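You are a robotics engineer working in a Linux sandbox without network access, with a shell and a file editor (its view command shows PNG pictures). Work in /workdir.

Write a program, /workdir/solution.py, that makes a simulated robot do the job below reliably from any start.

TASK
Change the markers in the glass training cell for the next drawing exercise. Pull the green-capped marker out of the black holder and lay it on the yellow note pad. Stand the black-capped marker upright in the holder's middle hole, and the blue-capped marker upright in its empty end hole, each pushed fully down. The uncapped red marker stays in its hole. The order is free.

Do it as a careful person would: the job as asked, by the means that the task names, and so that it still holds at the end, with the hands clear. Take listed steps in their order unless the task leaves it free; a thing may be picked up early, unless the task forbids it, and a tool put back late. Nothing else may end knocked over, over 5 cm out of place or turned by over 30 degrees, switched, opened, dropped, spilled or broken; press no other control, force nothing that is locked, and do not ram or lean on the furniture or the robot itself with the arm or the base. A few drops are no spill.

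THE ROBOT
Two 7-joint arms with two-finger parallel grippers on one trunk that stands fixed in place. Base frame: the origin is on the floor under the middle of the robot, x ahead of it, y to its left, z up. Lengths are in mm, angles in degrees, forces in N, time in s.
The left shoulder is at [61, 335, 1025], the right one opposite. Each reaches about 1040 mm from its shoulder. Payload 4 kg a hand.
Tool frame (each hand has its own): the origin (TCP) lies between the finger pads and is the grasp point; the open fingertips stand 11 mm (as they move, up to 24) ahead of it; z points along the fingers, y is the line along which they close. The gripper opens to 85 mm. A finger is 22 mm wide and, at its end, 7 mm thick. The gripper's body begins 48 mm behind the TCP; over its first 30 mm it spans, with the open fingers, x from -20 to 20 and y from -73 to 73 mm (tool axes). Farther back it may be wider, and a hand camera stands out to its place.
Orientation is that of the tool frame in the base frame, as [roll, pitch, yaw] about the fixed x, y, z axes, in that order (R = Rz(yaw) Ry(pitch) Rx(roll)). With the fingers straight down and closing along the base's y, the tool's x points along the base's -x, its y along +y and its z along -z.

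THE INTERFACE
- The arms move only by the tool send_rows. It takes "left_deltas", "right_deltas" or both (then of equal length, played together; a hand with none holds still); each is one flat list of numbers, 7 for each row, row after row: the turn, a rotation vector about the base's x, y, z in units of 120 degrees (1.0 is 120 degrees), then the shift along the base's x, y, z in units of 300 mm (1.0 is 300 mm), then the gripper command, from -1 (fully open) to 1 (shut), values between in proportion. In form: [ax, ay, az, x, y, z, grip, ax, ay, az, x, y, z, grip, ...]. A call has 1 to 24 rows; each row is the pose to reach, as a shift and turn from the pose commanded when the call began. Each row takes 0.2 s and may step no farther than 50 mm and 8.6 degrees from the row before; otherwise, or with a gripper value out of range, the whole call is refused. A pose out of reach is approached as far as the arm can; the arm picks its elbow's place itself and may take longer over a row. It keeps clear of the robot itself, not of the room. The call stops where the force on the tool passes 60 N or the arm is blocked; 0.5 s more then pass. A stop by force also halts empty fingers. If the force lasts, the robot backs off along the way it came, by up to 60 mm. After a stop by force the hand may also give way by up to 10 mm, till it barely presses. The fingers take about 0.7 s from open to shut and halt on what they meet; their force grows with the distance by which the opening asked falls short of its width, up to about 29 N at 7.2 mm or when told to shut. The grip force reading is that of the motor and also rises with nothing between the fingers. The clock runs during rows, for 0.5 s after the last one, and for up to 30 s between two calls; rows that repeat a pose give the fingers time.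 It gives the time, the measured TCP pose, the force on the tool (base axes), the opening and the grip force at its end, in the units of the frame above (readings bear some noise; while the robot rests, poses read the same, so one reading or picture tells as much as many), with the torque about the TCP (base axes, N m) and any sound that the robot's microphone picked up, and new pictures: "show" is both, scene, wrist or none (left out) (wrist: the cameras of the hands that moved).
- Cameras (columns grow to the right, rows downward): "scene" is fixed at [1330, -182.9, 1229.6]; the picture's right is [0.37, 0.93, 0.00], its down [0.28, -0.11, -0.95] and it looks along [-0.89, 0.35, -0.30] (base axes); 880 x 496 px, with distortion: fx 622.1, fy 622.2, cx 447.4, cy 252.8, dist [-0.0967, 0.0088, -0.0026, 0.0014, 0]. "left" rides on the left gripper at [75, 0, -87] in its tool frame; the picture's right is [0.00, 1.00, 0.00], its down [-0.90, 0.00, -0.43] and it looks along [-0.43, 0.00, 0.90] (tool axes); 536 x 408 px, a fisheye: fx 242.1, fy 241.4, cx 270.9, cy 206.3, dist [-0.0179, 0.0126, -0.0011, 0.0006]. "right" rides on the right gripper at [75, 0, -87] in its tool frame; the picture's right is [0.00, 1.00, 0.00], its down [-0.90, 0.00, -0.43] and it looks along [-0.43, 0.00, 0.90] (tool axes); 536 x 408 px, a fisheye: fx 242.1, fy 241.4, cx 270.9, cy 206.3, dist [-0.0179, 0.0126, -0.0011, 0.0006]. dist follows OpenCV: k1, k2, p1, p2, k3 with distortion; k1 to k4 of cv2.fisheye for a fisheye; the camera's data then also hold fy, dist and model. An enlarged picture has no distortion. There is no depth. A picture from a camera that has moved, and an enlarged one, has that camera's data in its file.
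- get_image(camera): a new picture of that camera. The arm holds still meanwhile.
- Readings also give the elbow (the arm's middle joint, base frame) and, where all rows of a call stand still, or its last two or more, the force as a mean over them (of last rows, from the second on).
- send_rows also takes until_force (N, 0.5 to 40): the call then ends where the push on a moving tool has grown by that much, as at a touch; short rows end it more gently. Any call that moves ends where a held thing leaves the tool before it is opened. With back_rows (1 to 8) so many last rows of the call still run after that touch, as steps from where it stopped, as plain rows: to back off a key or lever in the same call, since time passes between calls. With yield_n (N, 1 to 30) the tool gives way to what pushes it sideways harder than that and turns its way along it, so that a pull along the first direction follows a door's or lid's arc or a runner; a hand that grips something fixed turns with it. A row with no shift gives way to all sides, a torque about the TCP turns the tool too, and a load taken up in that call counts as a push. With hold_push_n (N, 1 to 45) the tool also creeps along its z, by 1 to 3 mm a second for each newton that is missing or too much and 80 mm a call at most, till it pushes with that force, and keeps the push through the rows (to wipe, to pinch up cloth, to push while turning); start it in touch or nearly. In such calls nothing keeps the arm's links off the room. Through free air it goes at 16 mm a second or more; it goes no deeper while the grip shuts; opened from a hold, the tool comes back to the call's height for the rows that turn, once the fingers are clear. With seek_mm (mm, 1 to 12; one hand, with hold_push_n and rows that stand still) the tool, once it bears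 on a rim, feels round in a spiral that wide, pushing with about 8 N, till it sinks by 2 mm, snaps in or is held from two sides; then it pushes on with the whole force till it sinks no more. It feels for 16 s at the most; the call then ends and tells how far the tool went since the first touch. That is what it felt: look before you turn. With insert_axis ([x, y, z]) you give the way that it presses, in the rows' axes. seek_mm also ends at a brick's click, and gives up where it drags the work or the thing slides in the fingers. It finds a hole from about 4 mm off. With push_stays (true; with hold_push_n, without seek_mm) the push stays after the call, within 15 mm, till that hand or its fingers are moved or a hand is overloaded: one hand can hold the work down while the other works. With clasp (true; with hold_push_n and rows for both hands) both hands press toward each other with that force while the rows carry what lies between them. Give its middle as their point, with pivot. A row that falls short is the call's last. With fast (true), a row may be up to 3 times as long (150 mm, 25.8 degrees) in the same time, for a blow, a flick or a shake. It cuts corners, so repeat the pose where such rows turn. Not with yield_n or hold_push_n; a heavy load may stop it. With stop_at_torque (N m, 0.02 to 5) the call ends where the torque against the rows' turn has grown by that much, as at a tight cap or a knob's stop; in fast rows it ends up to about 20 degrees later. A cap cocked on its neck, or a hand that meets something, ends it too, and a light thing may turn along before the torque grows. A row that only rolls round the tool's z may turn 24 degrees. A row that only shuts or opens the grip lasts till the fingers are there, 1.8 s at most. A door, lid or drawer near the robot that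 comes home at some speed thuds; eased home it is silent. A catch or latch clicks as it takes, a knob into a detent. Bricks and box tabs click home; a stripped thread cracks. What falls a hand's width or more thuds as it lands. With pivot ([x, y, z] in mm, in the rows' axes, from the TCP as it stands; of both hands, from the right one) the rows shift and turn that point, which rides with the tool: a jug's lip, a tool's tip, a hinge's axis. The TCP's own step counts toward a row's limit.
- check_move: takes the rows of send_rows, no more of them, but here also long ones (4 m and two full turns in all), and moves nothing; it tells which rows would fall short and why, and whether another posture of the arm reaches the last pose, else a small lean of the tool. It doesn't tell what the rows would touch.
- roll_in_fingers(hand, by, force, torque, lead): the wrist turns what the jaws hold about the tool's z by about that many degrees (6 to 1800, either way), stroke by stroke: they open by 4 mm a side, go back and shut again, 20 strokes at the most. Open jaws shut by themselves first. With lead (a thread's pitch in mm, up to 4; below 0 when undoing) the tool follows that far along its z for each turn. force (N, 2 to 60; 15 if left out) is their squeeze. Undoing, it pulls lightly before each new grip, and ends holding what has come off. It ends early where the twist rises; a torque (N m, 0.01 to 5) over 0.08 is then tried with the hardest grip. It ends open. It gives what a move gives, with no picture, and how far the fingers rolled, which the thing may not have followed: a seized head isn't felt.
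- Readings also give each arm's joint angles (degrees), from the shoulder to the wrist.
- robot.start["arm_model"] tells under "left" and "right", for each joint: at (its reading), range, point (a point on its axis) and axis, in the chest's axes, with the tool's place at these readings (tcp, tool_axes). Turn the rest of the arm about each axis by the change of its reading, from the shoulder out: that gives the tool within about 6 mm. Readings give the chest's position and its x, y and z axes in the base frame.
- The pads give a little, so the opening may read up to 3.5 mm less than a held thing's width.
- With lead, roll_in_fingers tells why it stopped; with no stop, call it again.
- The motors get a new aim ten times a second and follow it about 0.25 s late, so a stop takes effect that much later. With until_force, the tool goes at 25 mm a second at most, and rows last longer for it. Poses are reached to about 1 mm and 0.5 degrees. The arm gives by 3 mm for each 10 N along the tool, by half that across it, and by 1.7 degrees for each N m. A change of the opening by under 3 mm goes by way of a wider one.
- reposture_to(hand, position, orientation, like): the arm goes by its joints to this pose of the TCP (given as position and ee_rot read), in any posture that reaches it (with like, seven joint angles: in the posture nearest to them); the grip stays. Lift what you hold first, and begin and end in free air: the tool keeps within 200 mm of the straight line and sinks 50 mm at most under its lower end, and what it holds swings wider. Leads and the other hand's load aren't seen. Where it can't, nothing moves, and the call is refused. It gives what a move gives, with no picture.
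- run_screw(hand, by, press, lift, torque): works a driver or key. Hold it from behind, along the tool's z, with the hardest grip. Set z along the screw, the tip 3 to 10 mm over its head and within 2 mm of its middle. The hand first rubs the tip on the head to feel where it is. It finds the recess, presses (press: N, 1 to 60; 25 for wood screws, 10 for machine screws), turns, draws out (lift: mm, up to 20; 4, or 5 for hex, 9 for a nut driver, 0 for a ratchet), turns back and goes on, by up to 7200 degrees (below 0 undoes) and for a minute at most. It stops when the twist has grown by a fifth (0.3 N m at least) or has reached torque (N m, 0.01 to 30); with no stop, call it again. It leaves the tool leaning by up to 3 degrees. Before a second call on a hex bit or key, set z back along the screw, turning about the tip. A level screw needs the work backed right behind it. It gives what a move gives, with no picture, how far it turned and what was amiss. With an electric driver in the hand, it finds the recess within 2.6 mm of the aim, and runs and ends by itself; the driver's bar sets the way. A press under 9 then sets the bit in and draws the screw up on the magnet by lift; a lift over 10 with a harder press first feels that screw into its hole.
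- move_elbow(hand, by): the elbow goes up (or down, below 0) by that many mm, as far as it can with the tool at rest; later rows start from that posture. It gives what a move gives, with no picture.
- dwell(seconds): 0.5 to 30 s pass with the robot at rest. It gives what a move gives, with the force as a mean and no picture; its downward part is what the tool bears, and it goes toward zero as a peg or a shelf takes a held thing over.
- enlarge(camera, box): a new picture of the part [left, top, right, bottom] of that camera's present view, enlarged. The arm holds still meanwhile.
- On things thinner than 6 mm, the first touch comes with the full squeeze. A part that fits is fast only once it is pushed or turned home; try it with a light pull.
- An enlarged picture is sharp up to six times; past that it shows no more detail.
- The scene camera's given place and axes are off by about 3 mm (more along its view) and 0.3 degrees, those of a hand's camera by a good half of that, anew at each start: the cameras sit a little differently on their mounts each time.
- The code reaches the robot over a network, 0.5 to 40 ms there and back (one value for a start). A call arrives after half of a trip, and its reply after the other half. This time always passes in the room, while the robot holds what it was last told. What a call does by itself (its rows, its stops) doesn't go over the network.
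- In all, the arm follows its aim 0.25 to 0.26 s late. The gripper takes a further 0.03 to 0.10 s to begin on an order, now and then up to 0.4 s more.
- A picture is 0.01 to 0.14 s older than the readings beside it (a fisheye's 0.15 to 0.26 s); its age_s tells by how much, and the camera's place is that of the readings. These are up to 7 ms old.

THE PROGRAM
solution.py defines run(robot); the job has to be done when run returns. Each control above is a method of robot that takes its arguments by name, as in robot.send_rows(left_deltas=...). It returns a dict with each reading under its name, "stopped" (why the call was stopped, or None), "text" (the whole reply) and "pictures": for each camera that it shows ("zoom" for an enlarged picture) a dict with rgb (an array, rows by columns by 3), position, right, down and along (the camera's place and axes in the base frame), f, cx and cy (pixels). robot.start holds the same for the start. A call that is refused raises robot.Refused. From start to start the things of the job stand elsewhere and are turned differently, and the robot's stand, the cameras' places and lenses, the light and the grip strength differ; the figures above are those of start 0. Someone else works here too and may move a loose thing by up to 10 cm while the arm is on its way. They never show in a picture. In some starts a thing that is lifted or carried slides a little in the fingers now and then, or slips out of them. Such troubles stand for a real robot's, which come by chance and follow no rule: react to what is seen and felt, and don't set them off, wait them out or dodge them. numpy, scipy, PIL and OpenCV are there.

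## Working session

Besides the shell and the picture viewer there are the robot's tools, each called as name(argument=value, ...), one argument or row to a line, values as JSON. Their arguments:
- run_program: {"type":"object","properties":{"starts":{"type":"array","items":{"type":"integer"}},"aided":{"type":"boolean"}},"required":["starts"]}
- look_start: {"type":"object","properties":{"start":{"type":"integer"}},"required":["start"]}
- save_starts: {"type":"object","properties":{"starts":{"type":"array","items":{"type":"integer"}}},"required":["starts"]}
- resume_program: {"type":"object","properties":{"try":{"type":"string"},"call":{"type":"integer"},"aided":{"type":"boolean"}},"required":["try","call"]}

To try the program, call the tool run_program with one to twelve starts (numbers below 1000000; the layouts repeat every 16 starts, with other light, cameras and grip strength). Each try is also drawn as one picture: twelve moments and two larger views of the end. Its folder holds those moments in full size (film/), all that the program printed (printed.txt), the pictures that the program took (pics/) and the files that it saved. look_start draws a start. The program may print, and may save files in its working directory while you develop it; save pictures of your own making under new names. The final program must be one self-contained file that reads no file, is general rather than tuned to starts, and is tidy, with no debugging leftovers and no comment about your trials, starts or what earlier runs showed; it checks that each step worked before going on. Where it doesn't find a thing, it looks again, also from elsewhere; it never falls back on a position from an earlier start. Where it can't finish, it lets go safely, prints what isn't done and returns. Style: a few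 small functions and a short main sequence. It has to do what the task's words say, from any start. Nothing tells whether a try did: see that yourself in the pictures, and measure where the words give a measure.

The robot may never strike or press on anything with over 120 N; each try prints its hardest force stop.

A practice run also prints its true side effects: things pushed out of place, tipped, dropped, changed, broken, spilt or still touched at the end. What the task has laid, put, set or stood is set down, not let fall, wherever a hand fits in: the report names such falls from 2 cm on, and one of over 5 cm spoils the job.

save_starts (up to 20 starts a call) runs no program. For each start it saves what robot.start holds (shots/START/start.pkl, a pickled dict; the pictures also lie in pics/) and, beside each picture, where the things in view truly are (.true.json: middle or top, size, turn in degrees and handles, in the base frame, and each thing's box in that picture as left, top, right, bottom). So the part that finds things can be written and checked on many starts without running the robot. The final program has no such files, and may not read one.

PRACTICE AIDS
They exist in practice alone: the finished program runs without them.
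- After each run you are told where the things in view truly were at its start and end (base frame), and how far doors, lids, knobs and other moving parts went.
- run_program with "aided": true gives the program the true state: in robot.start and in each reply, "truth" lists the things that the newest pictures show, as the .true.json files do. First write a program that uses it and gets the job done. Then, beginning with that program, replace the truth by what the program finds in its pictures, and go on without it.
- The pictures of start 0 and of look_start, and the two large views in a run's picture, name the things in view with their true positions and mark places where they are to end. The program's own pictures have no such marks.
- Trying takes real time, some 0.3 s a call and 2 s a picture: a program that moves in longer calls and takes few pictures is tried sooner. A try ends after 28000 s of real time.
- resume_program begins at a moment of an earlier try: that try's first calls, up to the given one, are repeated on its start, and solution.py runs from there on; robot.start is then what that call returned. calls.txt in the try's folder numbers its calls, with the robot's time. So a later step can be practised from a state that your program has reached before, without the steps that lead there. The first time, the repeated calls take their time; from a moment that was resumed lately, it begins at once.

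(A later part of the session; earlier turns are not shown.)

```bash
cd /workdir; ls; wc -l src/*; cat build.sh; cat src/a_motion.py
```

```text
aided_main.py
build.sh
e1.py
e10.py
e11.py
e12.py
e13.py
e2.py
e3.py
e4.py
e5.py
e6.py
e7.py
e8.py
e9.py
ev.py
kin.py
lg.sh
lib.py
motion.py
old
ov.py
pics
runs
sheet.py
shots
show.py
solution.py
src
start0
t3.py
t4.py
t5.py
t6.py
t7.py
tplan.py
var1.py
vision.py
  241 src/a_motion.py
  192 src/b_vision.py
  227 src/c_steps.py
   12 src/y_collect.py
   17 src/y_views.py
  154 src/z_debug.py
  843 total
#!/bin/sh
cd /workdir
if [ "$1" = final ]; then cat src/a_motion.py src/b_vision.py src/c_steps.py > solution.py
else cat src/a_motion.py src/b_vision.py src/c_steps.py src/z_debug.py $1 > solution.py; fi
python -c "import ast;ast.parse(open('solution.py').read())" && wc -l solution.py
"""Changes the markers in the glass training cell, guided by the hand camera and the wrist's force sensor."""
import cv2
import numpy as np
from scipy.ndimage import map_coordinates
from scipy.spatial.transform import Rotation as Rot

FLOOR = 845.0                                   # height of the cell's floor
HOLDER = np.array([132.0, 60.0, 62.0])
HOLE_X, HOLE_DEPTH = {"end": -50.0, "middle": -11.5, "red": 27.0}, 30.0
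PAD, PAD_TOP = np.array([203.0, 136.0, 0.0]), 6.5
LENGTH, RADIUS, CAP_RADIUS = 140.0, 5.75, 6.2   # a marker's frame has x from its tail to its cap
PLUG, BAND, CAP = 16.0, (87.8, 95.2), 101.4     # where its colours change
GRIP_AT = 72.0
AJAR, SHUT = 0.25, 1.0
JOBS = {"green": "pad", "black": "middle", "blue": "end"}
LEANS = (-45, -30, -15, 0, 10, 20, 30, 40)      # of the hand toward the cap
PECKS = sorted(((3.4 * i + 1.7 * j, 2.95 * j) for i in range(-2, 3) for j in range(-2, 3)), key=np.linalg.norm)[:19]
VIEWS = [(60, 60, 250), (0, -60, 280), (-20, 120, 300), (130, 60, 210), (90, 170, 270)]     # in the cell's frame
# Balls [x, y, z, radius] that cover a hand, in its tool frame.
HAND = np.array([[0, 19, 8, 12], [0, -19, 8, 12], [0, 30, -25, 17], [0, -30, -25, 17], [0, 48, -60, 22],
                 [0, -48, -60, 22], [0, 0, -72, 30], [0, 0, -115, 42], [-44, 0, -100, 26], [83, 0, -98, 25],
                 [62, 25, -150, 30], [62, -25, -150, 30], [0, 0, -165, 42], [0, 0, -210, 42],
                 [0, 0, -260, 48], [0, 0, -310, 58]], float)
EASY = np.array([(-90, 5, -80, 30, -120, -60, -160), (90, 70, 80, 120, 120, 100, 160)])    # the joints' usual ranges
TOUCH = 1000.0                                  # the cost of a pose that collides or is out of reach
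rng = np.random.default_rng(1)
inv = np.linalg.inv


class Trouble(Exception):
    """A step did not work."""


# ---------------------------------------------------------------- moving

def frame(x=0, y=0, z=0, yaw=0, pitch=0, roll=0):
    """A 4 x 4 pose, or a stack of them where the arguments are arrays."""
    v = np.stack(np.broadcast_arrays(x, y, z, roll, pitch, yaw), -1).astype(float)
    T = np.tile(np.eye(4), v.shape[:-1] + (1, 1))
    T[..., :3, :3] = Rot.from_euler("xyz", v[..., 3:].reshape(-1, 3), True).as_matrix().reshape(T[..., :3, :3].shape)
    T[..., :3, 3] = v[..., :3]
    return T


def up(T, mm):
    return frame(z=mm) @ T


def carry(T, points):
    """Points given in the frame (or frames) T, in the base frame."""
    return np.asarray(points, float) @ np.swapaxes(T[..., :3, :3], -1, -2) + T[..., None, :3, 3]


def box_gaps(boxes, points):
    """Distance of each point from the nearest of the boxes (frame, low corner, high corner)."""
    gaps = np.full(points.shape[:-1], np.inf)
    for T, low, high in boxes:
        local = (points - T[:3, 3]) @ T[:3, :3]
        out = np.maximum(low - local, local - high)
        gaps = np.minimum(gaps, np.linalg.norm(np.maximum(out, 0), axis=-1) + np.minimum(out.max(-1), 0))
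    return gaps


def thing_boxes(seen):
    corners = {"holder": (HOLDER * (-0.5, -0.5, 0), HOLDER * (0.5, 0.5, 1)), "pad": (-PAD / 2 - (0, 0, 6), PAD / 2)}
    return [(T, *corners.get(name, ((0, -4.5, -4.5), (LENGTH, 4.5, 4.5)))) for name, T in seen.items()]


def cell_boxes(cell):
    """The cell's floor, side walls, roof, open door and stocked rear part, and the robot's own stand."""
    return [(cell, (-22, -355, -900), (1100, 355, 0)), (cell, (-22, 308, 0), (1100, 355, 800)),
            (cell, (-22, -355, 0), (1100, -308, 800)), (cell, (-22, -355, 690), (1100, 355, 850)),
            (cell @ frame(-23, 308, 0, -15), (-640, -34, 0), (0, 10, 780)),
            (cell, (328, -310, 0), (1100, 310, 65)),
            (frame(), (-80, -450, 0), (150, 450, 900)), (frame(), (-40, -40, 0), (40, 40, 2000))]


class Arm:
    """Kinematics of one arm, for many postures at once."""

    def __init__(self, start, side):
        model, chest = start["arm_model"][side], np.array(start["chest axes"])
        self.at, (self.low, self.high) = np.array(model["at"]), np.array(model["range"]).T
        self.point = start["chest position"] + np.array(model["point"]) @ chest
        self.axis = np.array(model["axis"]) @ chest
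        self.axis /= np.linalg.norm(self.axis, axis=1, keepdims=True)
        self.tool = frame(*(start["chest position"] + np.array(model["tcp"]) @ chest))
        self.tool[:3, :3] = Rot.from_matrix((np.array(model["tool_axes"]) @ chest).T).as_matrix()

    def forward(self, q):
        """Tool poses, joint places and joint axes."""
        T, points, axes = np.tile(np.eye(4), (len(q), 1, 1)), [], []
        for point, axis, angle in zip(self.point, self.axis, np.radians(q - self.at).T[..., None, None]):
            points.append(T[:, :3, :3] @ point + T[:, :3, 3])
            axes.append(T[:, :3, :3] @ axis)
            K = np.zeros((4, 4))
            K[:3, :3], K[:3, 3] = np.cross(np.eye(3), axis), np.cross(point, axis)
            T = T @ (np.eye(4) + np.sin(angle) * K + (1 - np.cos(angle)) * (K @ K))
        return T @ self.tool, np.stack(points, 1), np.stack(axes, 1)

    def solve(self, q, goal, turns=1.0, steps=25):
        """Postures near q that reach the goal poses (their places alone with turns=0), and which do."""
        for _ in range(steps):
            T, points, axes = self.forward(q)
            J = np.concatenate([np.cross(axes, T[:, None, :3, 3] - points) / 300, axes * turns], 2)
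            twist = np.cross(T[:, :3, :3], goal[..., :3, :3], axis=-2).sum(-1) * turns / 2
            miss = np.c_[(goal - T)[:, :3, 3] / 300, twist]
            step = (J @ np.linalg.solve(J.swapaxes(1, 2) @ J + 1e-3 * np.eye(6), miss[..., None]))[..., 0]
            step /= np.maximum(1, 2 * np.abs(step).max(1, keepdims=True))
            q = np.clip(q + np.degrees(step), self.low + 8, self.high - 8)
        return q, (np.abs(goal - T)[:, :3] * [50 * turns, 50 * turns, 50 * turns, 1]).max((1, 2)) < 1

    def balls(self, q, held=None):
        """Middles and radii of balls that cover the arm, its hand and a marker in it."""
        T, points, _ = self.forward(q)
        along = np.linspace(0, 1, 7)[1:-1, None]
        parts = [carry(T, HAND[:, :3]), points[:, 3:4]]
        parts += [points[:, a:a + 1] * (1 - along) + points[:, a + 2:a + 3] * along for a in (1, 3)]
        radii = [HAND[:, 3], [65] * 6, [58] * 5]
        if held is not None:
            parts.append(carry(T @ held, [[x, 0, 0] for x in (5, 35, 105, 135)]))
            radii.append([10] * 4)
        return np.concatenate(parts, 1), np.concatenate(radii)


class Rig:
    """The robot, with what it has seen (frames by name) and the frame of the marker in its working hand."""

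    def __init__(self, robot, cell):
        self.robot, self.now, self.cell = robot, robot.start, cell
        self.arms = {side: Arm(robot.start, side) for side in ("left", "right")}
        self.seen, self.held, self.colour, self.grip = {}, None, None, AJAR
        self.use("left")

    def use(self, side):
        self.side = side
        self.aim = self.pose()

    def read(self, what, side=None):
        return np.array(self.now[f"{side or self.side}_{what}"])

    def pose(self):
        return frame(*self.read("position"), *self.read("ee_rot")[::-1])

    def holds(self):
        return self.grip == SHUT and 7 < self.read("grip_width") < 15

    def risk(self, q, held=None):
        """How close each posture comes to anything; it may stay as close as the arm is now."""
        other = "left" if self.side == "right" else "right"
        middles, radii = self.arms[self.side].balls(np.r_[[self.read("joint angles")], q], held)
        others, widths = self.arms[other].balls(self.read("joint angles", other)[None])
        apart = (np.linalg.norm(middles[:, :, None] - others[0], axis=-1) - widths).min(-1) - 10
        gaps = np.minimum(box_gaps(cell_boxes(self.cell) + thing_boxes(self.seen), middles), apart) - radii
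        return (np.maximum(30 - gaps[1:], 0) ** 2).sum(1) / 100 + TOUCH * (gaps[1:] < np.minimum(gaps[0], 0)).any(1)

    def postures(self, ways, tries=24):
        """For each way (poses joined by straight moves), several postures at its first pose: their costs, and they."""
        arm, ways = self.arms[self.side], np.repeat(np.array(ways), tries, 0)
        now = self.read("joint angles")
        q = rng.uniform(*EASY, (len(ways), 7))
        q[::tries] = now
        first, good = q, _ = arm.solve(q, ways[:, 0])
        cost = np.abs(first - now) @ (3, 3, 3, 3, 2, 2, 1) / 100 + TOUCH * ~good
        cost += np.abs(first - first.clip(*EASY))[:, :3].sum(1) / 3
        for k in range(ways.shape[1]):
            before, (q, good) = q, arm.solve(q, ways[:, k], steps=6)
            strain = np.maximum(25 - np.minimum(q - arm.low, arm.high - q), 0).sum(1)
            swing = np.maximum(np.abs(q - before).max(1) - 25, 0)
            cost += self.risk(q) + (strain + swing) / 2 + TOUCH * ~good
        return cost.reshape(-1, tries), first.reshape(-1, tries, 7)

    def route(self, goal, tries=60):
        """Postures on a clear way to the goal posture, along which the tool keeps near the straight line."""
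        arm, now = self.arms[self.side], self.read("joint angles")
        ends = arm.forward(np.array([now, goal]))[0][:, :3, 3]
        legs = int(max(np.abs(goal - now).max() / 35, np.linalg.norm(ends[1] - ends[0]) / 120)) + 2
        share = np.linspace(0, 1, legs + 1)[:, None]
        bulge = np.sin(np.pi * share) * np.linspace(0, 1, tries)[:, None, None]
        q = now + share * (goal - now) + bulge * rng.normal(0, 30, (tries, 1, 7))
        aside = bulge * np.maximum(rng.normal(0, 90, (tries, 1, 3)), (-200, -200, 0))
        line = ends[0] + share * (ends[1] - ends[0]) + aside
        q = arm.solve(q.reshape(-1, 7), frame(*line.reshape(-1, 3).T), turns=0, steps=6)[0].reshape(q.shape)
        q[:, 0], q[:, -1] = now, goal
        steps = np.diff(q, axis=1)
        fine = q[:, :-1, None] + np.linspace(0.2, 1, 5)[:, None] * steps[:, :, None]
        risk = self.risk(fine.reshape(-1, 7), self.held).reshape(tries, -1)
        cost = risk.max(1) + risk.mean(1) + np.abs(steps).sum((1, 2)) / 50 + np.abs(aside).max((1, 2)) / 15
        return cost.min(), q[cost.argmin(), 1:]

    def travel(self, ways):
        """Go by the joints to the first pose of the best of the ways; returns that way's number."""
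        costs, postures = self.postures(ways, max(24, 200 // len(ways)))
        for _ in range(12):
            k, i = np.unravel_index(costs.argmin(), costs.shape)
            cost, route = self.route(postures[k, i])
            if cost + costs[k, i] < TOUCH:
                break
            costs[np.abs(postures - postures[k, i]).max(2) < 20] += 15
        else:
            raise Trouble("no clear way for the arm")
        for q, T in zip(route, [*self.arms[self.side].forward(route[:-1])[0], ways[k][0]]):
            angles = Rot.from_matrix(T[:3, :3]).as_euler("xyz", True).tolist()
            self.note(self.robot.reposture_to(hand=self.side, position=T[:3, 3].tolist(), orientation=angles,
                                              like=q.tolist()), T)
        return k

    def move(self, goal, step=15.0, touch=None):
        """Move straight in rows of about that many mm; with touch (N), only till then, and tell if it came."""
        shift = (goal - self.aim)[:3, 3]
        turn = Rot.from_matrix(goal[:3, :3] @ self.aim[:3, :3].T).as_rotvec(True)
        count = min(24, int(max(np.linalg.norm(shift) / step, np.linalg.norm(turn) / 4)) + 1)
        rows = [[*(turn * s / 120), *(shift * s / 300), self.grip] for s in np.arange(1, count + 1) / count]
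        options = {"until_force": touch} if touch else {}
        self.note(self.robot.send_rows(**{self.side + "_deltas": np.ravel(rows).tolist()}, **options), goal, touch)
        return bool(self.now["stopped"])

    def note(self, reply, goal, may_stop=False):
        """Take in a move's readings and check that it went as it should."""
        self.now = reply
        self.aim = self.pose() if reply["stopped"] else goal
        if self.held is not None and not self.holds():
            raise Trouble("the marker slipped out of the fingers")
        if (reply["stopped"] and not may_stop) or np.linalg.norm((self.aim - self.pose())[:3, 3]) > 8:
            self.aim = self.pose()
            raise Trouble(f"the arm fell short: {reply['stopped']}")

    def fingers(self, grip):
        self.grip, self.held = grip, None
        self.now = self.robot.send_rows(**{self.side + "_deltas": [0, 0, 0, 0, 0, 0, grip] * 4})

    def look(self, camera=None):
        self.note(self.robot.dwell(seconds=0.5), self.aim)
        return self.robot.get_image(camera=camera or self.side)["pictures"][camera or self.side]

    def attempt(self, step, *arguments):
        """Run a step; returns its result, or None if it did not work."""
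        try:
            return step(*arguments)
        except (Trouble, self.robot.Refused) as trouble:
            print("Trouble:", trouble)
```

```bash
cd /workdir; cat src/b_vision.py
```

```text
# ---------------------------------------------------------------- seeing

def project(picture, points):
    """Pixel columns and rows of points, and whether the camera's own hand leaves them in view."""
    axes = np.array([picture["right"], picture["down"], picture["along"]])
    x, y, z = np.moveaxis((points - picture["position"]) @ axes.T, -1, 0)
    r, k = np.hypot(x, y) + 1e-6, picture.get("dist", np.zeros(4))
    angle = np.arctan2(r, z)
    if picture.get("model") == "fisheye":
        scale = angle * np.polyval([*k[3::-1], 1], angle ** 2) / r
    else:
        slope = np.tan(np.minimum(angle, 1.2))
        scale = slope * np.polyval([k[1], k[0], 1], slope ** 2) / r
    free = (picture.get("model") != "fisheye") | (y < 0.09 * z) | ((np.abs(x) < 0.09 * z) & (y < 0.62 * z))
    return picture["f"] * scale * x + picture["cx"], picture.get("fy", picture["f"]) * scale * y + picture["cy"], free


def tint(picture, colour):
    """A map of the picture that is about 1 on the colour and 0 on white."""
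    rgb = picture["rgb"].astype(np.float32)
    rgb = rgb / rgb[rgb.min(2) >= np.percentile(rgb.min(2), 85)].mean(0) + 0.03
    (r, g, b), least, most = np.moveaxis(rgb, 2, 0), rgb.min(2), rgb.max(2)
    return {"white": np.minimum(least, 1) ** 2,
            "dark": -np.log(most) / 1.5,
            "black": np.maximum(-np.log(most) / 1.5 - 1.3 * (most - least) / (most + 0.1), 0),
            "blue": np.maximum(1.6 * (b - np.maximum(r, g)) / (b + 0.1), 0),
            "green": np.maximum(1.6 * np.minimum(g - r, 3 * (g - b)) / (g + 0.1), 0),
            "red": 1.6 * (r - np.maximum(g, b)) / (r + 0.1),
            "yellow": 3 * (g - b - np.abs(r - g)) / (g + 0.1),
            "paper": 4 * (np.minimum(r, g) - b) / (g + 0.1) * np.clip(4 * (g - 0.35), 0, 1)}[colour]


def sample(picture, plane, points, anywhere=False):
    """The map's values at points of the room; nan where they are out of view."""
    column, row, free = project(picture, points)
    return np.where(free | anywhere, map_coordinates(plane, [row, column], order=1, cval=np.nan), np.nan)


def overlay(plan, near, far, half, yaw, filled=True):
    """At each place of a plan, its mean over a turned rectangle, or along the three nearer sides of it."""
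    reach = int(np.hypot(max(far, -near), half)) + 3
    corners = carry(frame(reach, reach, 0, yaw), [[far, half, 0], [near, half, 0], [near, -half, 0], [far, -half, 0]])
    shape, stencil = [np.int32(16 * corners[:, :2])], np.zeros((2 * reach + 1,) * 2, np.uint8)
    if filled:
        cv2.fillPoly(stencil, shape, 255, cv2.LINE_AA, 4)
    else:
        cv2.polylines(stencil, shape, False, 255, 1, cv2.LINE_AA, 4)
    return cv2.filter2D(plan, -1, stencil / stencil.sum())


def find_cell(pictures):
    """The cell's frame (middle of its front rail, x inward), from its white floor and the rails' yellow strips."""
    x, y = np.meshgrid(np.arange(100, 1400, 5), np.arange(-1100, 1100, 5))
    yellow, white = ([np.nan_to_num(sample(p, tint(p, colour), np.dstack([x, y, 0 * x + FLOOR + 4]), True))
                      for p in pictures] for colour in ("yellow", "white"))
    strips = np.mean([cv2.morphologyEx(m, cv2.MORPH_TOPHAT, np.ones((4, 4))).clip(0, 0.6) for m in yellow], 0)
    found = []
    for yaw in np.arange(-75, 76, 1.5):
        scores = overlay(strips, 0, 70, 66, yaw, filled=False) * overlay(np.mean(white, 0), 0, 70, 66, yaw)
        found.append((scores.max(), x.flat[scores.argmax()], y.flat[scores.argmax()], yaw))
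    score, x, y, yaw = max(found)
    return frame(x, y, FLOOR, yaw) if score > 0.04 else None


def find_pad(pictures, cell):
    """The pad's frame. Glare may bleach its paper, so its binding, its shaded sides and its plain face count too."""
    x, y = np.meshgrid(np.arange(-90, 450, 3), np.arange(-390, 390, 3))
    points, bulge, lines = carry(cell, np.dstack([x, y, 0 * x + PAD_TOP])), 0, 0
    for picture in pictures:
        paper, dark = (sample(picture, tint(picture, colour), points) for colour in ("paper", "dark"))
        slope = np.nan_to_num(np.gradient(cv2.GaussianBlur(paper, (5, 5), 1)))
        slope /= np.hypot(np.hypot(*slope), 0.04)
        bulge -= np.gradient(slope[0], axis=0) + np.gradient(slope[1], axis=1)      # sums to the edges around an area
        lines += np.tanh(10 * cv2.morphologyEx(np.nan_to_num(dark), cv2.MORPH_TOPHAT, np.ones((4, 4))))
    scores = np.array([13.5 * overlay(bulge, -33.3, 33.3, 22.2, yaw) + 1.3 * overlay(bulge, 28.7, 33.3, 22.2, yaw)
                       + 0.5 * overlay(lines, -34.3, 34.3, 23.2, yaw, filled=False) - 2 * overlay(lines, -31, 26, 20, yaw)
                       for yaw in range(0, 360, 3)])
    scores[:, (x < 30) | (x > 330) | (np.abs(y) > 250)] = 0
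    turn, *at = np.unravel_index(scores.argmax(), scores.shape)
    x, y, elsewhere = x[tuple(at)], y[tuple(at)], np.hypot(x - x[tuple(at)], y - y[tuple(at)]) > 30
    return cell @ frame(x, y, PAD_TOP, 3 * turn) if scores.max() - scores[:, elsewhere].max() > 0.4 else None


def edges(points, across):
    """Pairs of points just inside and just outside of an outline."""
    points, across = np.broadcast_arrays(np.array(points, float), np.array(across, float))
    return np.stack([points - across, points + across], 1)


def marker_edges(gap, standing=False):
    """The edges of a marker's coloured parts, with z toward the camera."""
    rings = [(CAP, -1, CAP_RADIUS), (BAND[1], 1, RADIUS), (BAND[0], -1, RADIUS)] + [(PLUG, 1, RADIUS)] * (not standing)
    flanks = [(x, CAP_RADIUS) for x in range(106, 140, 8)] + [(np.mean(BAND), RADIUS)] + [(9, 5)] * (not standing)
    return np.concatenate(
        [edges([[x, r * np.sin(a), r * np.cos(a)] for a in (-0.6, -0.2, 0.2, 0.6)], [gap * way, 0, 0]) for x, way, r in rings]
        + [edges([[x, side * r, 0] for x, r in flanks], [0, side * gap, 0]) for side in (-1, 1)])


def box_edges(size, gap):
    """The upper and lower edges of a box that stands on the origin."""
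    outline = [(t, s, 0, s) for t in np.linspace(-0.85, 0.85, 7) for s in (-1, 1)]
    outline += [(s, t, s, 0) for t in np.linspace(-0.75, 0.75, 4) for s in (-1, 1)]
    return np.concatenate([edges([[x * size[0] / 2, y * size[1] / 2, z] for x, y, _, _ in outline],
                                 [[gap * u, gap * v, gap * w] for _, _, u, v in outline])
                           for z, w in ((0, -1), (size[2], 1))])


def ring_edges(radius, gap):
    around = np.array([[np.cos(a), np.sin(a), 0] for a in np.arange(24) * np.pi / 12])
    return edges(radius * around, gap * around)


def matcher(picture, colour, pairs):
    """A function that tells, up to 1, how well edges of that colour fit at given frames."""
    plane = tint(picture, colour)

    def match(T):
        seen = sample(picture, plane, carry(T, pairs.reshape(-1, 3)))
        return np.nansum(np.tanh(2 * (seen[:, ::2] - seen[:, 1::2])), 1) / len(pairs)
    return match


def fit(match, place, seeds, spread, least):
    """The frame place(*values) that matches best, searched for around the seeds; None if it scores under least."""
    seeds = np.array(seeds, float).reshape(-1, len(spread))
    if not len(seeds):
        return None
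    for k in range(14):
        scores = np.concatenate([match(place(*part.T)) for part in np.array_split(seeds, len(seeds) // 4000 + 1)])
        best = seeds[np.argsort(-scores)[:25]]
        seeds = np.r_[best, best[rng.integers(len(best), size=500)] + rng.normal(size=(500, len(spread))) * spread * 0.78 ** k]
    return place(*best[0]) if scores.max() > least else None


def grid(*ranges):
    return np.mgrid[ranges].reshape(len(ranges), -1).T


def seeds_of(picture, colour, cell, height, step):
    """Places in the cell at that height that show the colour, each with every yaw."""
    spots = grid(np.s_[-20:420:step], np.s_[-330:330:step], np.s_[height:height + 1])
    spots = spots[sample(picture, tint(picture, colour), carry(cell, spots)) > 0.3, :2]
    return np.c_[np.repeat(spots, 60, 0), np.tile(np.arange(0, 360, 6), len(spots))]


def find_holder(picture, cell):
    """The holder's frame: a black box with the red marker standing in it."""
    body = matcher(picture, "dark", box_edges(HOLDER, 2))
    red = matcher(picture, "red", np.array([[[HOLE_X["red"], 0, z], [HOLE_X["red"] + x, y, z]] for z in (123, 140, 148)
                                            for x, y in ((10, 0), (-10, 0), (0, 10), (0, -10))]))
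    return fit(lambda T: 1.6 * body(T) + 0.3 * red(T), lambda x, y, yaw: cell @ frame(x, y, 0, yaw) @ frame(-HOLE_X["red"]),
               seeds_of(picture, "red", cell, 123, 3), (4, 4, 4), 0.72)


def over_pad(pad, points, margin=0.0):
    return (np.abs(carry(inv(pad), points)[..., :2]) < PAD[:2] / 2 - margin).all(-1)


def find_lying(picture, colour, cell, pad):
    """The frame of the marker of that colour where it lies on the floor or on the pad."""
    def place(x, y, yaw):
        T = cell @ frame(x, y, RADIUS, yaw) @ frame(-120)
        return T if pad is None else up(T, PAD_TOP * over_pad(pad, carry(T, [[GRIP_AT, 0, 0]]))[..., 0])
    return fit(matcher(picture, colour, marker_edges(2.7)), place, seeds_of(picture, colour, cell, RADIUS, 3.5), (3, 3, 3), 0.64)


def find_standing(picture, colour, holder):
    """The frame of the marker of that colour if it stands in one of the holes, where it may lean a little."""
    holes = carry(holder, [[HOLE_X[name], 0, HOLDER[2]] for name in ("end", "middle")])
    away = holes - picture["position"]
    upright = frame(*holes.T, np.degrees(np.arctan2(away[:, 1], away[:, 0])), -90)
    parts = matcher(picture, colour, np.r_[marker_edges(1.3, True), marker_edges(2.7, True)])

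    def match(T):
        astray = np.linalg.norm(carry(T, [[HOLE_DEPTH, 0, 0]]) - holes, axis=-1).min(1)
        return parts(T) - (astray / 35) ** 2 - 2 * (1 - T[:, 2, 0])
    return fit(match, lambda k, y, z, yaw, pitch: upright[np.int32(k)] @ frame(0, y, z, yaw, pitch) @ frame(-HOLE_DEPTH),
               grid(np.s_[0:2], *[np.s_[-9:10:3]] * 2, *[np.s_[-12:13:2]] * 2), (0, 2, 2, 1.5, 1.5), 0.52)


def find_hole(picture, hole):
    """The frame of an empty hole near where it is expected."""
    return fit(matcher(picture, "dark", np.r_[ring_edges(7.5, 0.8), ring_edges(7.5, 2.5)]),
               lambda x, y: hole @ frame(x, y), grid(np.s_[-12:13:1.5], np.s_[-12:13:1.5]), (1, 1), 0.62)


def find_held(picture, colour, expected):
    """The frame of the marker in the fingers, where it may have slid lengthwise."""
    return fit(matcher(picture, colour, np.r_[marker_edges(1), marker_edges(2.5)]), lambda x, y: expected @ frame(x, y),
               grid(np.s_[-40:41:1], np.s_[-3:4:1]), (1, 0.5), 0.4)
```

```bash
cd /workdir; cat src/c_steps.py; cat src/z_debug.py; cat lg.sh
```

```text
# ---------------------------------------------------------------- planning

def grip_on(lean):
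    """The tool's pose in a marker's frame, leaning toward the cap, with the fingertips just clear of a table."""
    a = np.radians(lean)
    return frame(GRIP_AT, 0, 24 * np.cos(a) + 11 * abs(np.sin(a)) + 1.5 - RADIUS, 0, lean, 180)


def stands(marker):
    return marker[2, 0] > 0.7


def hole_of(holder, name):
    return holder @ frame(HOLE_X[name], 0, HOLDER[2])


def turned(marker):
    """The frames of a marker with z toward each side from which the hand can come."""
    return marker @ frame(roll=np.arange(0, 360, 15) if stands(marker) else [0])


def goals(seen, name):
    """The frames in which a marker is in place on the pad or in a hole."""
    if name == "pad":
        return seen["pad"] @ frame(0, 0, RADIUS, [-30, -15, 0, 15, 30, 150, 165, 180, 195, 210]) @ frame(-LENGTH / 2)
    return turned(hole_of(seen["holder"], name) @ frame(z=-HOLE_DEPTH, pitch=-90))


def way(marker, grip):
    """The tool's poses for taking or leaving a marker: to look from, to pass open, at it, and lifted."""
    at = marker @ grip
    if stands(marker):
        return [up(marker @ frame(0, -40, 90) @ grip_on(25), 55), at @ frame(z=-70), at, up(at, 50)]
    return [up(at, 90), up(at, 40), at, up(at, 90)]


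def best_leans(rig, markers):
    """For each lean of the hand, the cost of the best way to any of the marker frames."""
    costs = rig.postures([way(marker, grip_on(lean)) for lean in LEANS for marker in markers], 200 // len(markers) + 4)[0]
    return costs.reshape(len(LEANS), -1).min(1) + np.abs(np.array(LEANS) - 20) / 3


def free_spots(rig):
    """Clear places on the floor where the held marker can be laid and then taken with a good grip."""
    spots = grid(np.s_[70:260:45], np.s_[-200:201:40], np.s_[RADIUS:RADIUS + 1], np.s_[0:360:30])
    spots = rig.cell @ frame(*spots.T) @ frame(-GRIP_AT)
    around = cell_boxes(rig.cell)[1:] + thing_boxes(rig.seen) + [(rig.cell, (-99, -355, 0), (0, 355, 9))]
    spots = spots[box_gaps(around, carry(spots, [[x, 0, 0] for x in range(0, 141, 20)])).min(1) > 30]
    costs = sum(rig.postures([way(spot, grip) for spot in spots], 6)[0].min(1) for grip in (inv(rig.held), grip_on(20)))
    return spots[np.argsort(costs)[:6]]


def in_place(seen, colour):
    if not {"holder", "pad", colour} <= set(seen):
        return False
    if JOBS[colour] == "pad":
        return not stands(seen[colour]) and over_pad(seen["pad"], carry(seen[colour], [[0, 0, 0], [LENGTH, 0, 0]]), 3).all()
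    miss = seen[colour] @ frame(HOLE_DEPTH) - hole_of(seen["holder"], JOBS[colour])
    return stands(seen[colour]) and np.linalg.norm(miss[:3, 3]) < 18


# ---------------------------------------------------------------- the steps

def locate_cell(robot):
    """The cell's frame; where the first pictures don't show it, the hands rise and tilt up for others."""
    cell = find_cell(robot.start["pictures"].values())
    for _ in range(3):
        if cell is not None:
            break
        rows = [value for k in (1, 2, 3) for value in (0, -0.03 * k, 0, 0, 0, 0.03 * k, -1)]
        robot.send_rows(left_deltas=rows, right_deltas=rows)
        cell = find_cell([robot.get_image(camera=name)["pictures"][name] for name in ("scene", "left", "right")])
    return cell


def park(rig):
    side = 1 if rig.side == "left" else -1
    rig.travel([[frame(220, side * y, 1150, yaw, 0, 180)] for y in (200, 280, 360) for yaw in (150, 180, 210)])


def find_marker(picture, colour, seen, cell):
    marker = find_standing(picture, colour, seen["holder"]) if "holder" in seen else None
    return find_lying(picture, colour, cell, seen.get("pad")) if marker is None else marker


def survey(rig):
    """Find the holder, the pad and the markers afresh, from further viewpoints while any is missing."""
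    seen, pictures = {}, []
    for view in VIEWS:
        rig.attempt(rig.travel, [[rig.cell @ frame(*view, yaw, -15, 180)] for yaw in (0, -10, 10)])
        pictures = (pictures or [rig.look("scene")]) + [rig.look()]
        for name in ("holder", "pad", *JOBS):
            if name not in seen:
                found = (find_holder(pictures[-1], rig.cell) if name == "holder" else
                         find_pad(pictures, rig.cell) if name == "pad" else
                         find_marker(pictures[-1], name, seen, rig.cell))
                if found is not None:
                    seen[name] = found
        if len(seen) == len(JOBS) + 2:
            break
    rig.seen = dict(seen, red=goals(seen, "red")[0]) if "holder" in seen else seen


def take(rig, colour, grip):
    """Look at the marker from close by, grip it and lift it."""
    markers = turned(rig.seen[colour])
    marker = markers[rig.travel([way(marker, grip) for marker in markers])]
    found = find_marker(rig.look(), colour, rig.seen, rig.cell)
    if found is None or np.linalg.norm(carry(found - marker, [[0, 0, 0], [LENGTH, 0, 0]]), axis=1).max() > 25:
        raise Trouble(f"the {colour} marker is not where it was")
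    if stands(marker):
        facing = max(found @ frame(roll=np.arange(360)), key=lambda T: T[:3, 2] @ marker[:3, 2])
        _, behind, at, _ = way(facing @ frame(z=-3), grip)
        rig.move(behind)
        blocked = rig.move(at, 4, touch=5)
    else:
        at = found @ grip
        rig.move(up(at, 18))
        rig.move(up(at, -10), 1.2, touch=2)
        blocked = rig.aim[2, 3] > at[2, 3] + 6
        rig.move(up(rig.aim, 2))
    if blocked:
        raise Trouble(f"the fingers met something at the {colour} marker")
    rig.fingers(SHUT)
    if not rig.holds():
        raise Trouble(f"the fingers missed the {colour} marker")
    rig.held, rig.colour = inv(grip), colour
    del rig.seen[colour]
    if stands(marker):
        rig.move(up(rig.aim, 40), 3)
    rig.move(up(rig.aim, 15 if stands(marker) else 90))


def release(rig):
    marker = rig.seen[rig.colour] = rig.aim @ rig.held
    rig.fingers(AJAR)
    rig.move(rig.aim @ frame(z=-70) if stands(marker) else up(rig.aim, 90), 8)


def lay(rig, places):
    """Set the held marker down flat at one of the places."""
    at = places[rig.travel([way(place, inv(rig.held)) for place in places])] @ inv(rig.held)
    rig.move(up(at, 18))
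    if not rig.move(up(at, -12), 1.2, touch=2):
        raise Trouble("the marker met no surface")
    release(rig)


def insert(rig, name):
    """Stand the held marker in the hole, feeling for the opening, and push it fully down."""
    places, expected = goals(rig.seen, name), hole_of(rig.seen["holder"], name)
    place = places[rig.travel([way(place, inv(rig.held)) for place in places])]
    picture, held = rig.look(), rig.pose() @ rig.held
    hole, marker = find_hole(picture, expected), find_held(picture, rig.colour, held)
    if hole is None:
        raise Trouble(f"the {name} hole is not open where it was")
    if marker is None or np.linalg.norm((marker - held)[:3, 3]) > 13:
        raise Trouble("the marker has slid in the fingers")
    askew = (inv(held) @ marker)[1, 3]      # the marker is midway between the fingers, so this is the camera's error
    place, height = frame(*(hole - expected)[:3, 3]) @ place @ frame(y=-askew), HOLE_DEPTH + 18
    for sideways, back in PECKS:
        at = place @ frame(0, sideways, back) @ inv(rig.held)
        rig.move(up(at, height), 10)
        if not rig.move(up(at, HOLE_DEPTH - 12), 1, touch=3):
            break
        rig.move(up(rig.aim, 6), 3)
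        height = (rig.aim - at)[2, 3]
    else:
        raise Trouble(f"the marker does not enter the {name} hole")
    if not rig.move(up(at, -14), 1.3, touch=8) or (rig.aim - at)[2, 3] > 9:
        raise Trouble(f"the marker does not go fully down in the {name} hole")
    release(rig)


def transfer(rig, colour):
    """Bring the marker to its goal (True), or, where no one grip serves both ends, to a better place on the floor."""
    places = goals(rig.seen, JOBS[colour])
    taking = best_leans(rig, turned(rig.seen[colour]))
    both = taking + best_leans(rig, places)
    direct = both.min() < TOUCH
    take(rig, colour, grip_on(LEANS[np.argmin(both if direct else taking)]))
    if direct and stands(places[0]):
        insert(rig, JOBS[colour])
    else:
        lay(rig, places if direct else free_spots(rig))
    return direct


def let_go(rig):
    """Get the hand clear and empty after a trouble; a marker still in it is set down on the floor."""
    if not rig.holds():
        rig.fingers(AJAR)
    if rig.aim[2, 3] < FLOOR + 140:
        rig.attempt(rig.move, up(rig.aim, 55), 6)
    for _ in range(3):
        if rig.holds():
            rig.attempt(lay, rig, free_spots(rig))
    if rig.holds():
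        rig.attempt(rig.move, up(rig.aim, FLOOR - rig.aim[2, 3]), 3, 3)
    rig.fingers(AJAR)


def run(robot):
    cell = locate_cell(robot)
    if cell is None:
        return print("Not done: the cell was not found, so no marker was moved.")
    rig = Rig(robot, cell)
    idle, working = sorted(rig.arms, key=lambda side: -np.linalg.norm(rig.arms[side].point[1] - carry(cell, [[150, 150, 0]])))
    rig.use(idle)
    rig.attempt(park, rig)
    rig.use(working)
    rig.fingers(AJAR)
    tries, placed = dict.fromkeys(JOBS, 8), {}
    while True:
        survey(rig)
        left = [colour for colour in JOBS if not (placed.get(colour) and in_place(rig.seen, colour))]
        colour = next((c for c in left if tries[c] and {"holder", "pad", c} <= set(rig.seen)), None)
        if colour is None:
            break
        tries[colour] -= 1
        placed[colour] = rig.attempt(transfer, rig, colour)
        if placed[colour] is None:
            let_go(rig)
    rig.attempt(park, rig)
    print(f"Not done: the {' and the '.join(left)} marker." if left else "Done.")


# ================================================================ debug layer (development builds only)
import inspect, pickle, time
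np.set_printoptions(precision=1, suppress=True, linewidth=220)
SHOTS, DBG = [], {}
_print = print


def print(*a):
    with open('log.txt', 'a') as f:
        _print(*a, file=f)
    if str(a[0]).startswith(('Trouble', 'Not done', 'Done', 'cpu', 'MOVED', 'SLID', 'VERDICT')):
        _print(*a)

_SKIP = {'_where', 'call', 'note', 'wrapped', 'run', '_run', '<module>', '<lambda>', '_run_code', '_run_module_as_main', 'attempt'}


def _where():
    return '/'.join(f.function for f in inspect.stack(0)[::-1] if f.function not in _SKIP)


def _true(truth, colour):
    for t in truth or []:
        if t['name'] == colour + ' marker':
            caps = np.array([c['centre'] for c in truth if c['name'] == 'marker cap'] or [[0, 0, 0]])
            d = caps - t['centre']
            d = d[np.argmin(abs(np.linalg.norm(d, axis=1) - 56))]
            if abs(np.linalg.norm(d) - 56) < 3:
                d = d / np.linalg.norm(d)
                return np.array([t['centre'] - 66 * d, t['centre'] + 74 * d])


LAST = {}


def _watch(r, rig):
    for t in r.get('truth') or []:
        n = t['name']
        if n in ('green marker', 'black marker', 'blue marker', 'red marker', 'note pad', 'black marker holder', 'practice block', 'peg board'):
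            v = np.array(t['centre'], float)
            busy = rig is not None and rig.colour and n.startswith(rig.colour + ' marker') and 'holder' not in n and (rig.grip == SHUT or DBG['n'] - DBG.get('shut', -9) < 3)
            if n in LAST and not busy and np.abs(v - LAST[n][0]).max() > 6:
                print('MOVED', n, LAST[n][0], v, f"#{LAST[n][1]}-{DBG['n']}")
            LAST[n] = v, DBG['n']
            if (e := _true(r['truth'], n.split()[0])) is not None and n.endswith('marker'):
                LAST[n + ' ends'] = e
    if rig is not None and rig.grip == SHUT:
        DBG['shut'] = DBG['n']


class Spy:
    def __init__(self, robot):
        self._r, self.start, self.Refused = robot, robot.start, robot.Refused
        DBG['truth'], DBG['n'] = robot.start.get('truth'), 0

    def __getattr__(self, name):
        def call(**k):
            r = getattr(self._r, name)(**k)
            DBG['n'] += 1
            rig = DBG.get('rig')
            DBG['truth'] = r.get('truth')
            _watch(r, rig)
            if rig is None:
                return r
            s = rig.side
            if name in ('get_image', 'enlarge'):
                pic = list(r['pictures'].values())[0]
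                SHOTS.append(dict(tag=_where(), pic=pic, tool=rig.pose(), truth=r.get('truth'), held=rig.held, seen=dict(rig.seen),
                                  cell=rig.cell, q=rig.read('joint angles'), colour=getattr(rig, 'colour', None)))
                pickle.dump(SHOTS, open('shots.pkl', 'wb'))
                print(f"#{DBG['n']} SHOT {len(SHOTS) - 1} {_where()}", [(t['name'][:9], t['centre']) for t in r.get('truth') or [] if t['name'] in ('green marker', 'black marker', 'blue marker', 'note pad', 'black marker holder') and 'centre' in t])
            elif name != 'dwell':
                T = frame(*r[s + '_position'], *r[s + '_ee_rot'][::-1])
                extra = ''
                if rig.held is not None and (ends := _true(r.get('truth'), rig.colour)) is not None:
                    extra = f"inhand {carry(inv(T @ DBG.get('held0', rig.held)), ends).ravel() - [0, 0, 0, 140, 0, 0]}"
                    if _where().endswith('insert/move') and (h := [t for t in r['truth'] if t['name'] == 'black marker holder']):
                        H = frame(*h[0]['centre'][:2], FLOOR, h[0]['yaw'] + 179.6)
                        extra += f" tail-hole {carry(inv(hole_of(H, JOBS[rig.colour])), ends[:1])[0]}"
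                print(f"#{DBG['n']} t{r['clock']:.0f} {_where()} p{np.array(r[s + '_position'])} F{np.array(r[s + '_contact_force'])} w{r[s + '_grip_width']} {'q%s' % np.int32(r[s + '_joint angles']) if name == 'reposture_to' else ''} {extra} {(r['stopped'] or '')[:150]}",
                      r['text'][r['text'].find('sound'):][:80] if 'sound' in r['text'] else '')
            return r
        return call


def _wrap(name, after):
    inner = globals()[name]

    def wrapped(*a, **k):
        out = inner(*a, **k)
        after(out, *a, **k)
        return out
    globals()[name] = wrapped


def _marker_log(kind):
    def after(T, picture, colour, *a):
        ends = _true(DBG.get('truth'), colour)
        if T is not None or kind != 'standing':
            print('    ', kind, colour, f"score {DBG['score']:.2f}", None if T is None else carry(T, [[0, 0, 0], [140, 0, 0]]).ravel(),
                  '' if T is None or ends is None else f"ERR {(carry(T, [[0, 0, 0], [140, 0, 0]]) - ends).ravel()}",
                  f"vs grip {carry(inv(DBG['rig'].pose() @ DBG['held0']) @ T, [[0, 0, 0], [140, 0, 0]]).ravel() - [0, 0, 0, 140, 0, 0]}" if kind == 'held' and T is not None else '')
    return after


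def _thing_log(kind):
    def after(T, *a):
        print('    ', kind, f"score {DBG['score']:.2f}", None if T is None else (T[:3, 3], round(np.degrees(np.arctan2(T[1, 0], T[0, 0])), 1)))
    return after


_fit = fit


def fit(match, place, seeds, spread, least):
    T = _fit(match, place, seeds, spread, -9)
    DBG['score'] = 0 if T is None else match(T[None])[0]
    return T if DBG['score'] > least else None


for _k in ('lying', 'standing', 'held'):
    _wrap('find_' + _k, _marker_log(_k))
for _k in ('holder', 'pad', 'hole'):
    _wrap('find_' + _k, _thing_log(_k))
_wrap('find_cell', lambda T, *a: print('cell', None if T is None else (T[:3, 3], np.degrees(np.arctan2(T[1, 0], T[0, 0])).round(1))))
_wrap('best_leans', lambda c, *a: print('     leans', c))
_take = take


def take(rig, colour, grip):
    DBG['held0'] = inv(grip)
    print('TAKE', colour, 'lean', round(np.degrees(np.arctan2(-grip[2, 0], grip[0, 0]))))
    return _take(rig, colour, grip)


_init = Rig.__init__


def _rig_init(self, *a):
    DBG['rig'] = self
    _init(self, *a)


Rig.__init__ = _rig_init
_run = run


def run(robot):
    _run(Spy(robot))
    if LAST:
        tilt = {c: np.degrees(np.arccos(np.clip(np.diff(LAST[c + ' marker ends'], axis=0)[0, 2] / 140, -1, 1))).round(1) for c in ('black', 'blue', 'red') if c + ' marker ends' in LAST}
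        print('VERDICT tilt', *[f'{c} {v}' for c, v in tilt.items()], 'green-pad', LAST['green marker'][0] - LAST['note pad'][0])
    print('cpu', round(time.process_time()))
#!/bin/sh
# lg.sh run : compact log
grep -v -e '/travel ' -e '^ *leans' runs/$1/log.txt | sed -e 's/stopped in row \([0-9]*\).*force on the tool changed.*/TOUCH \1/' -e 's/np.float64//' -e "s/SHOT \([0-9]*\) \([a-z_/]*\) .*/SHOT \1 \2/" -e 's/transfer\///' | cut -c1-190
```

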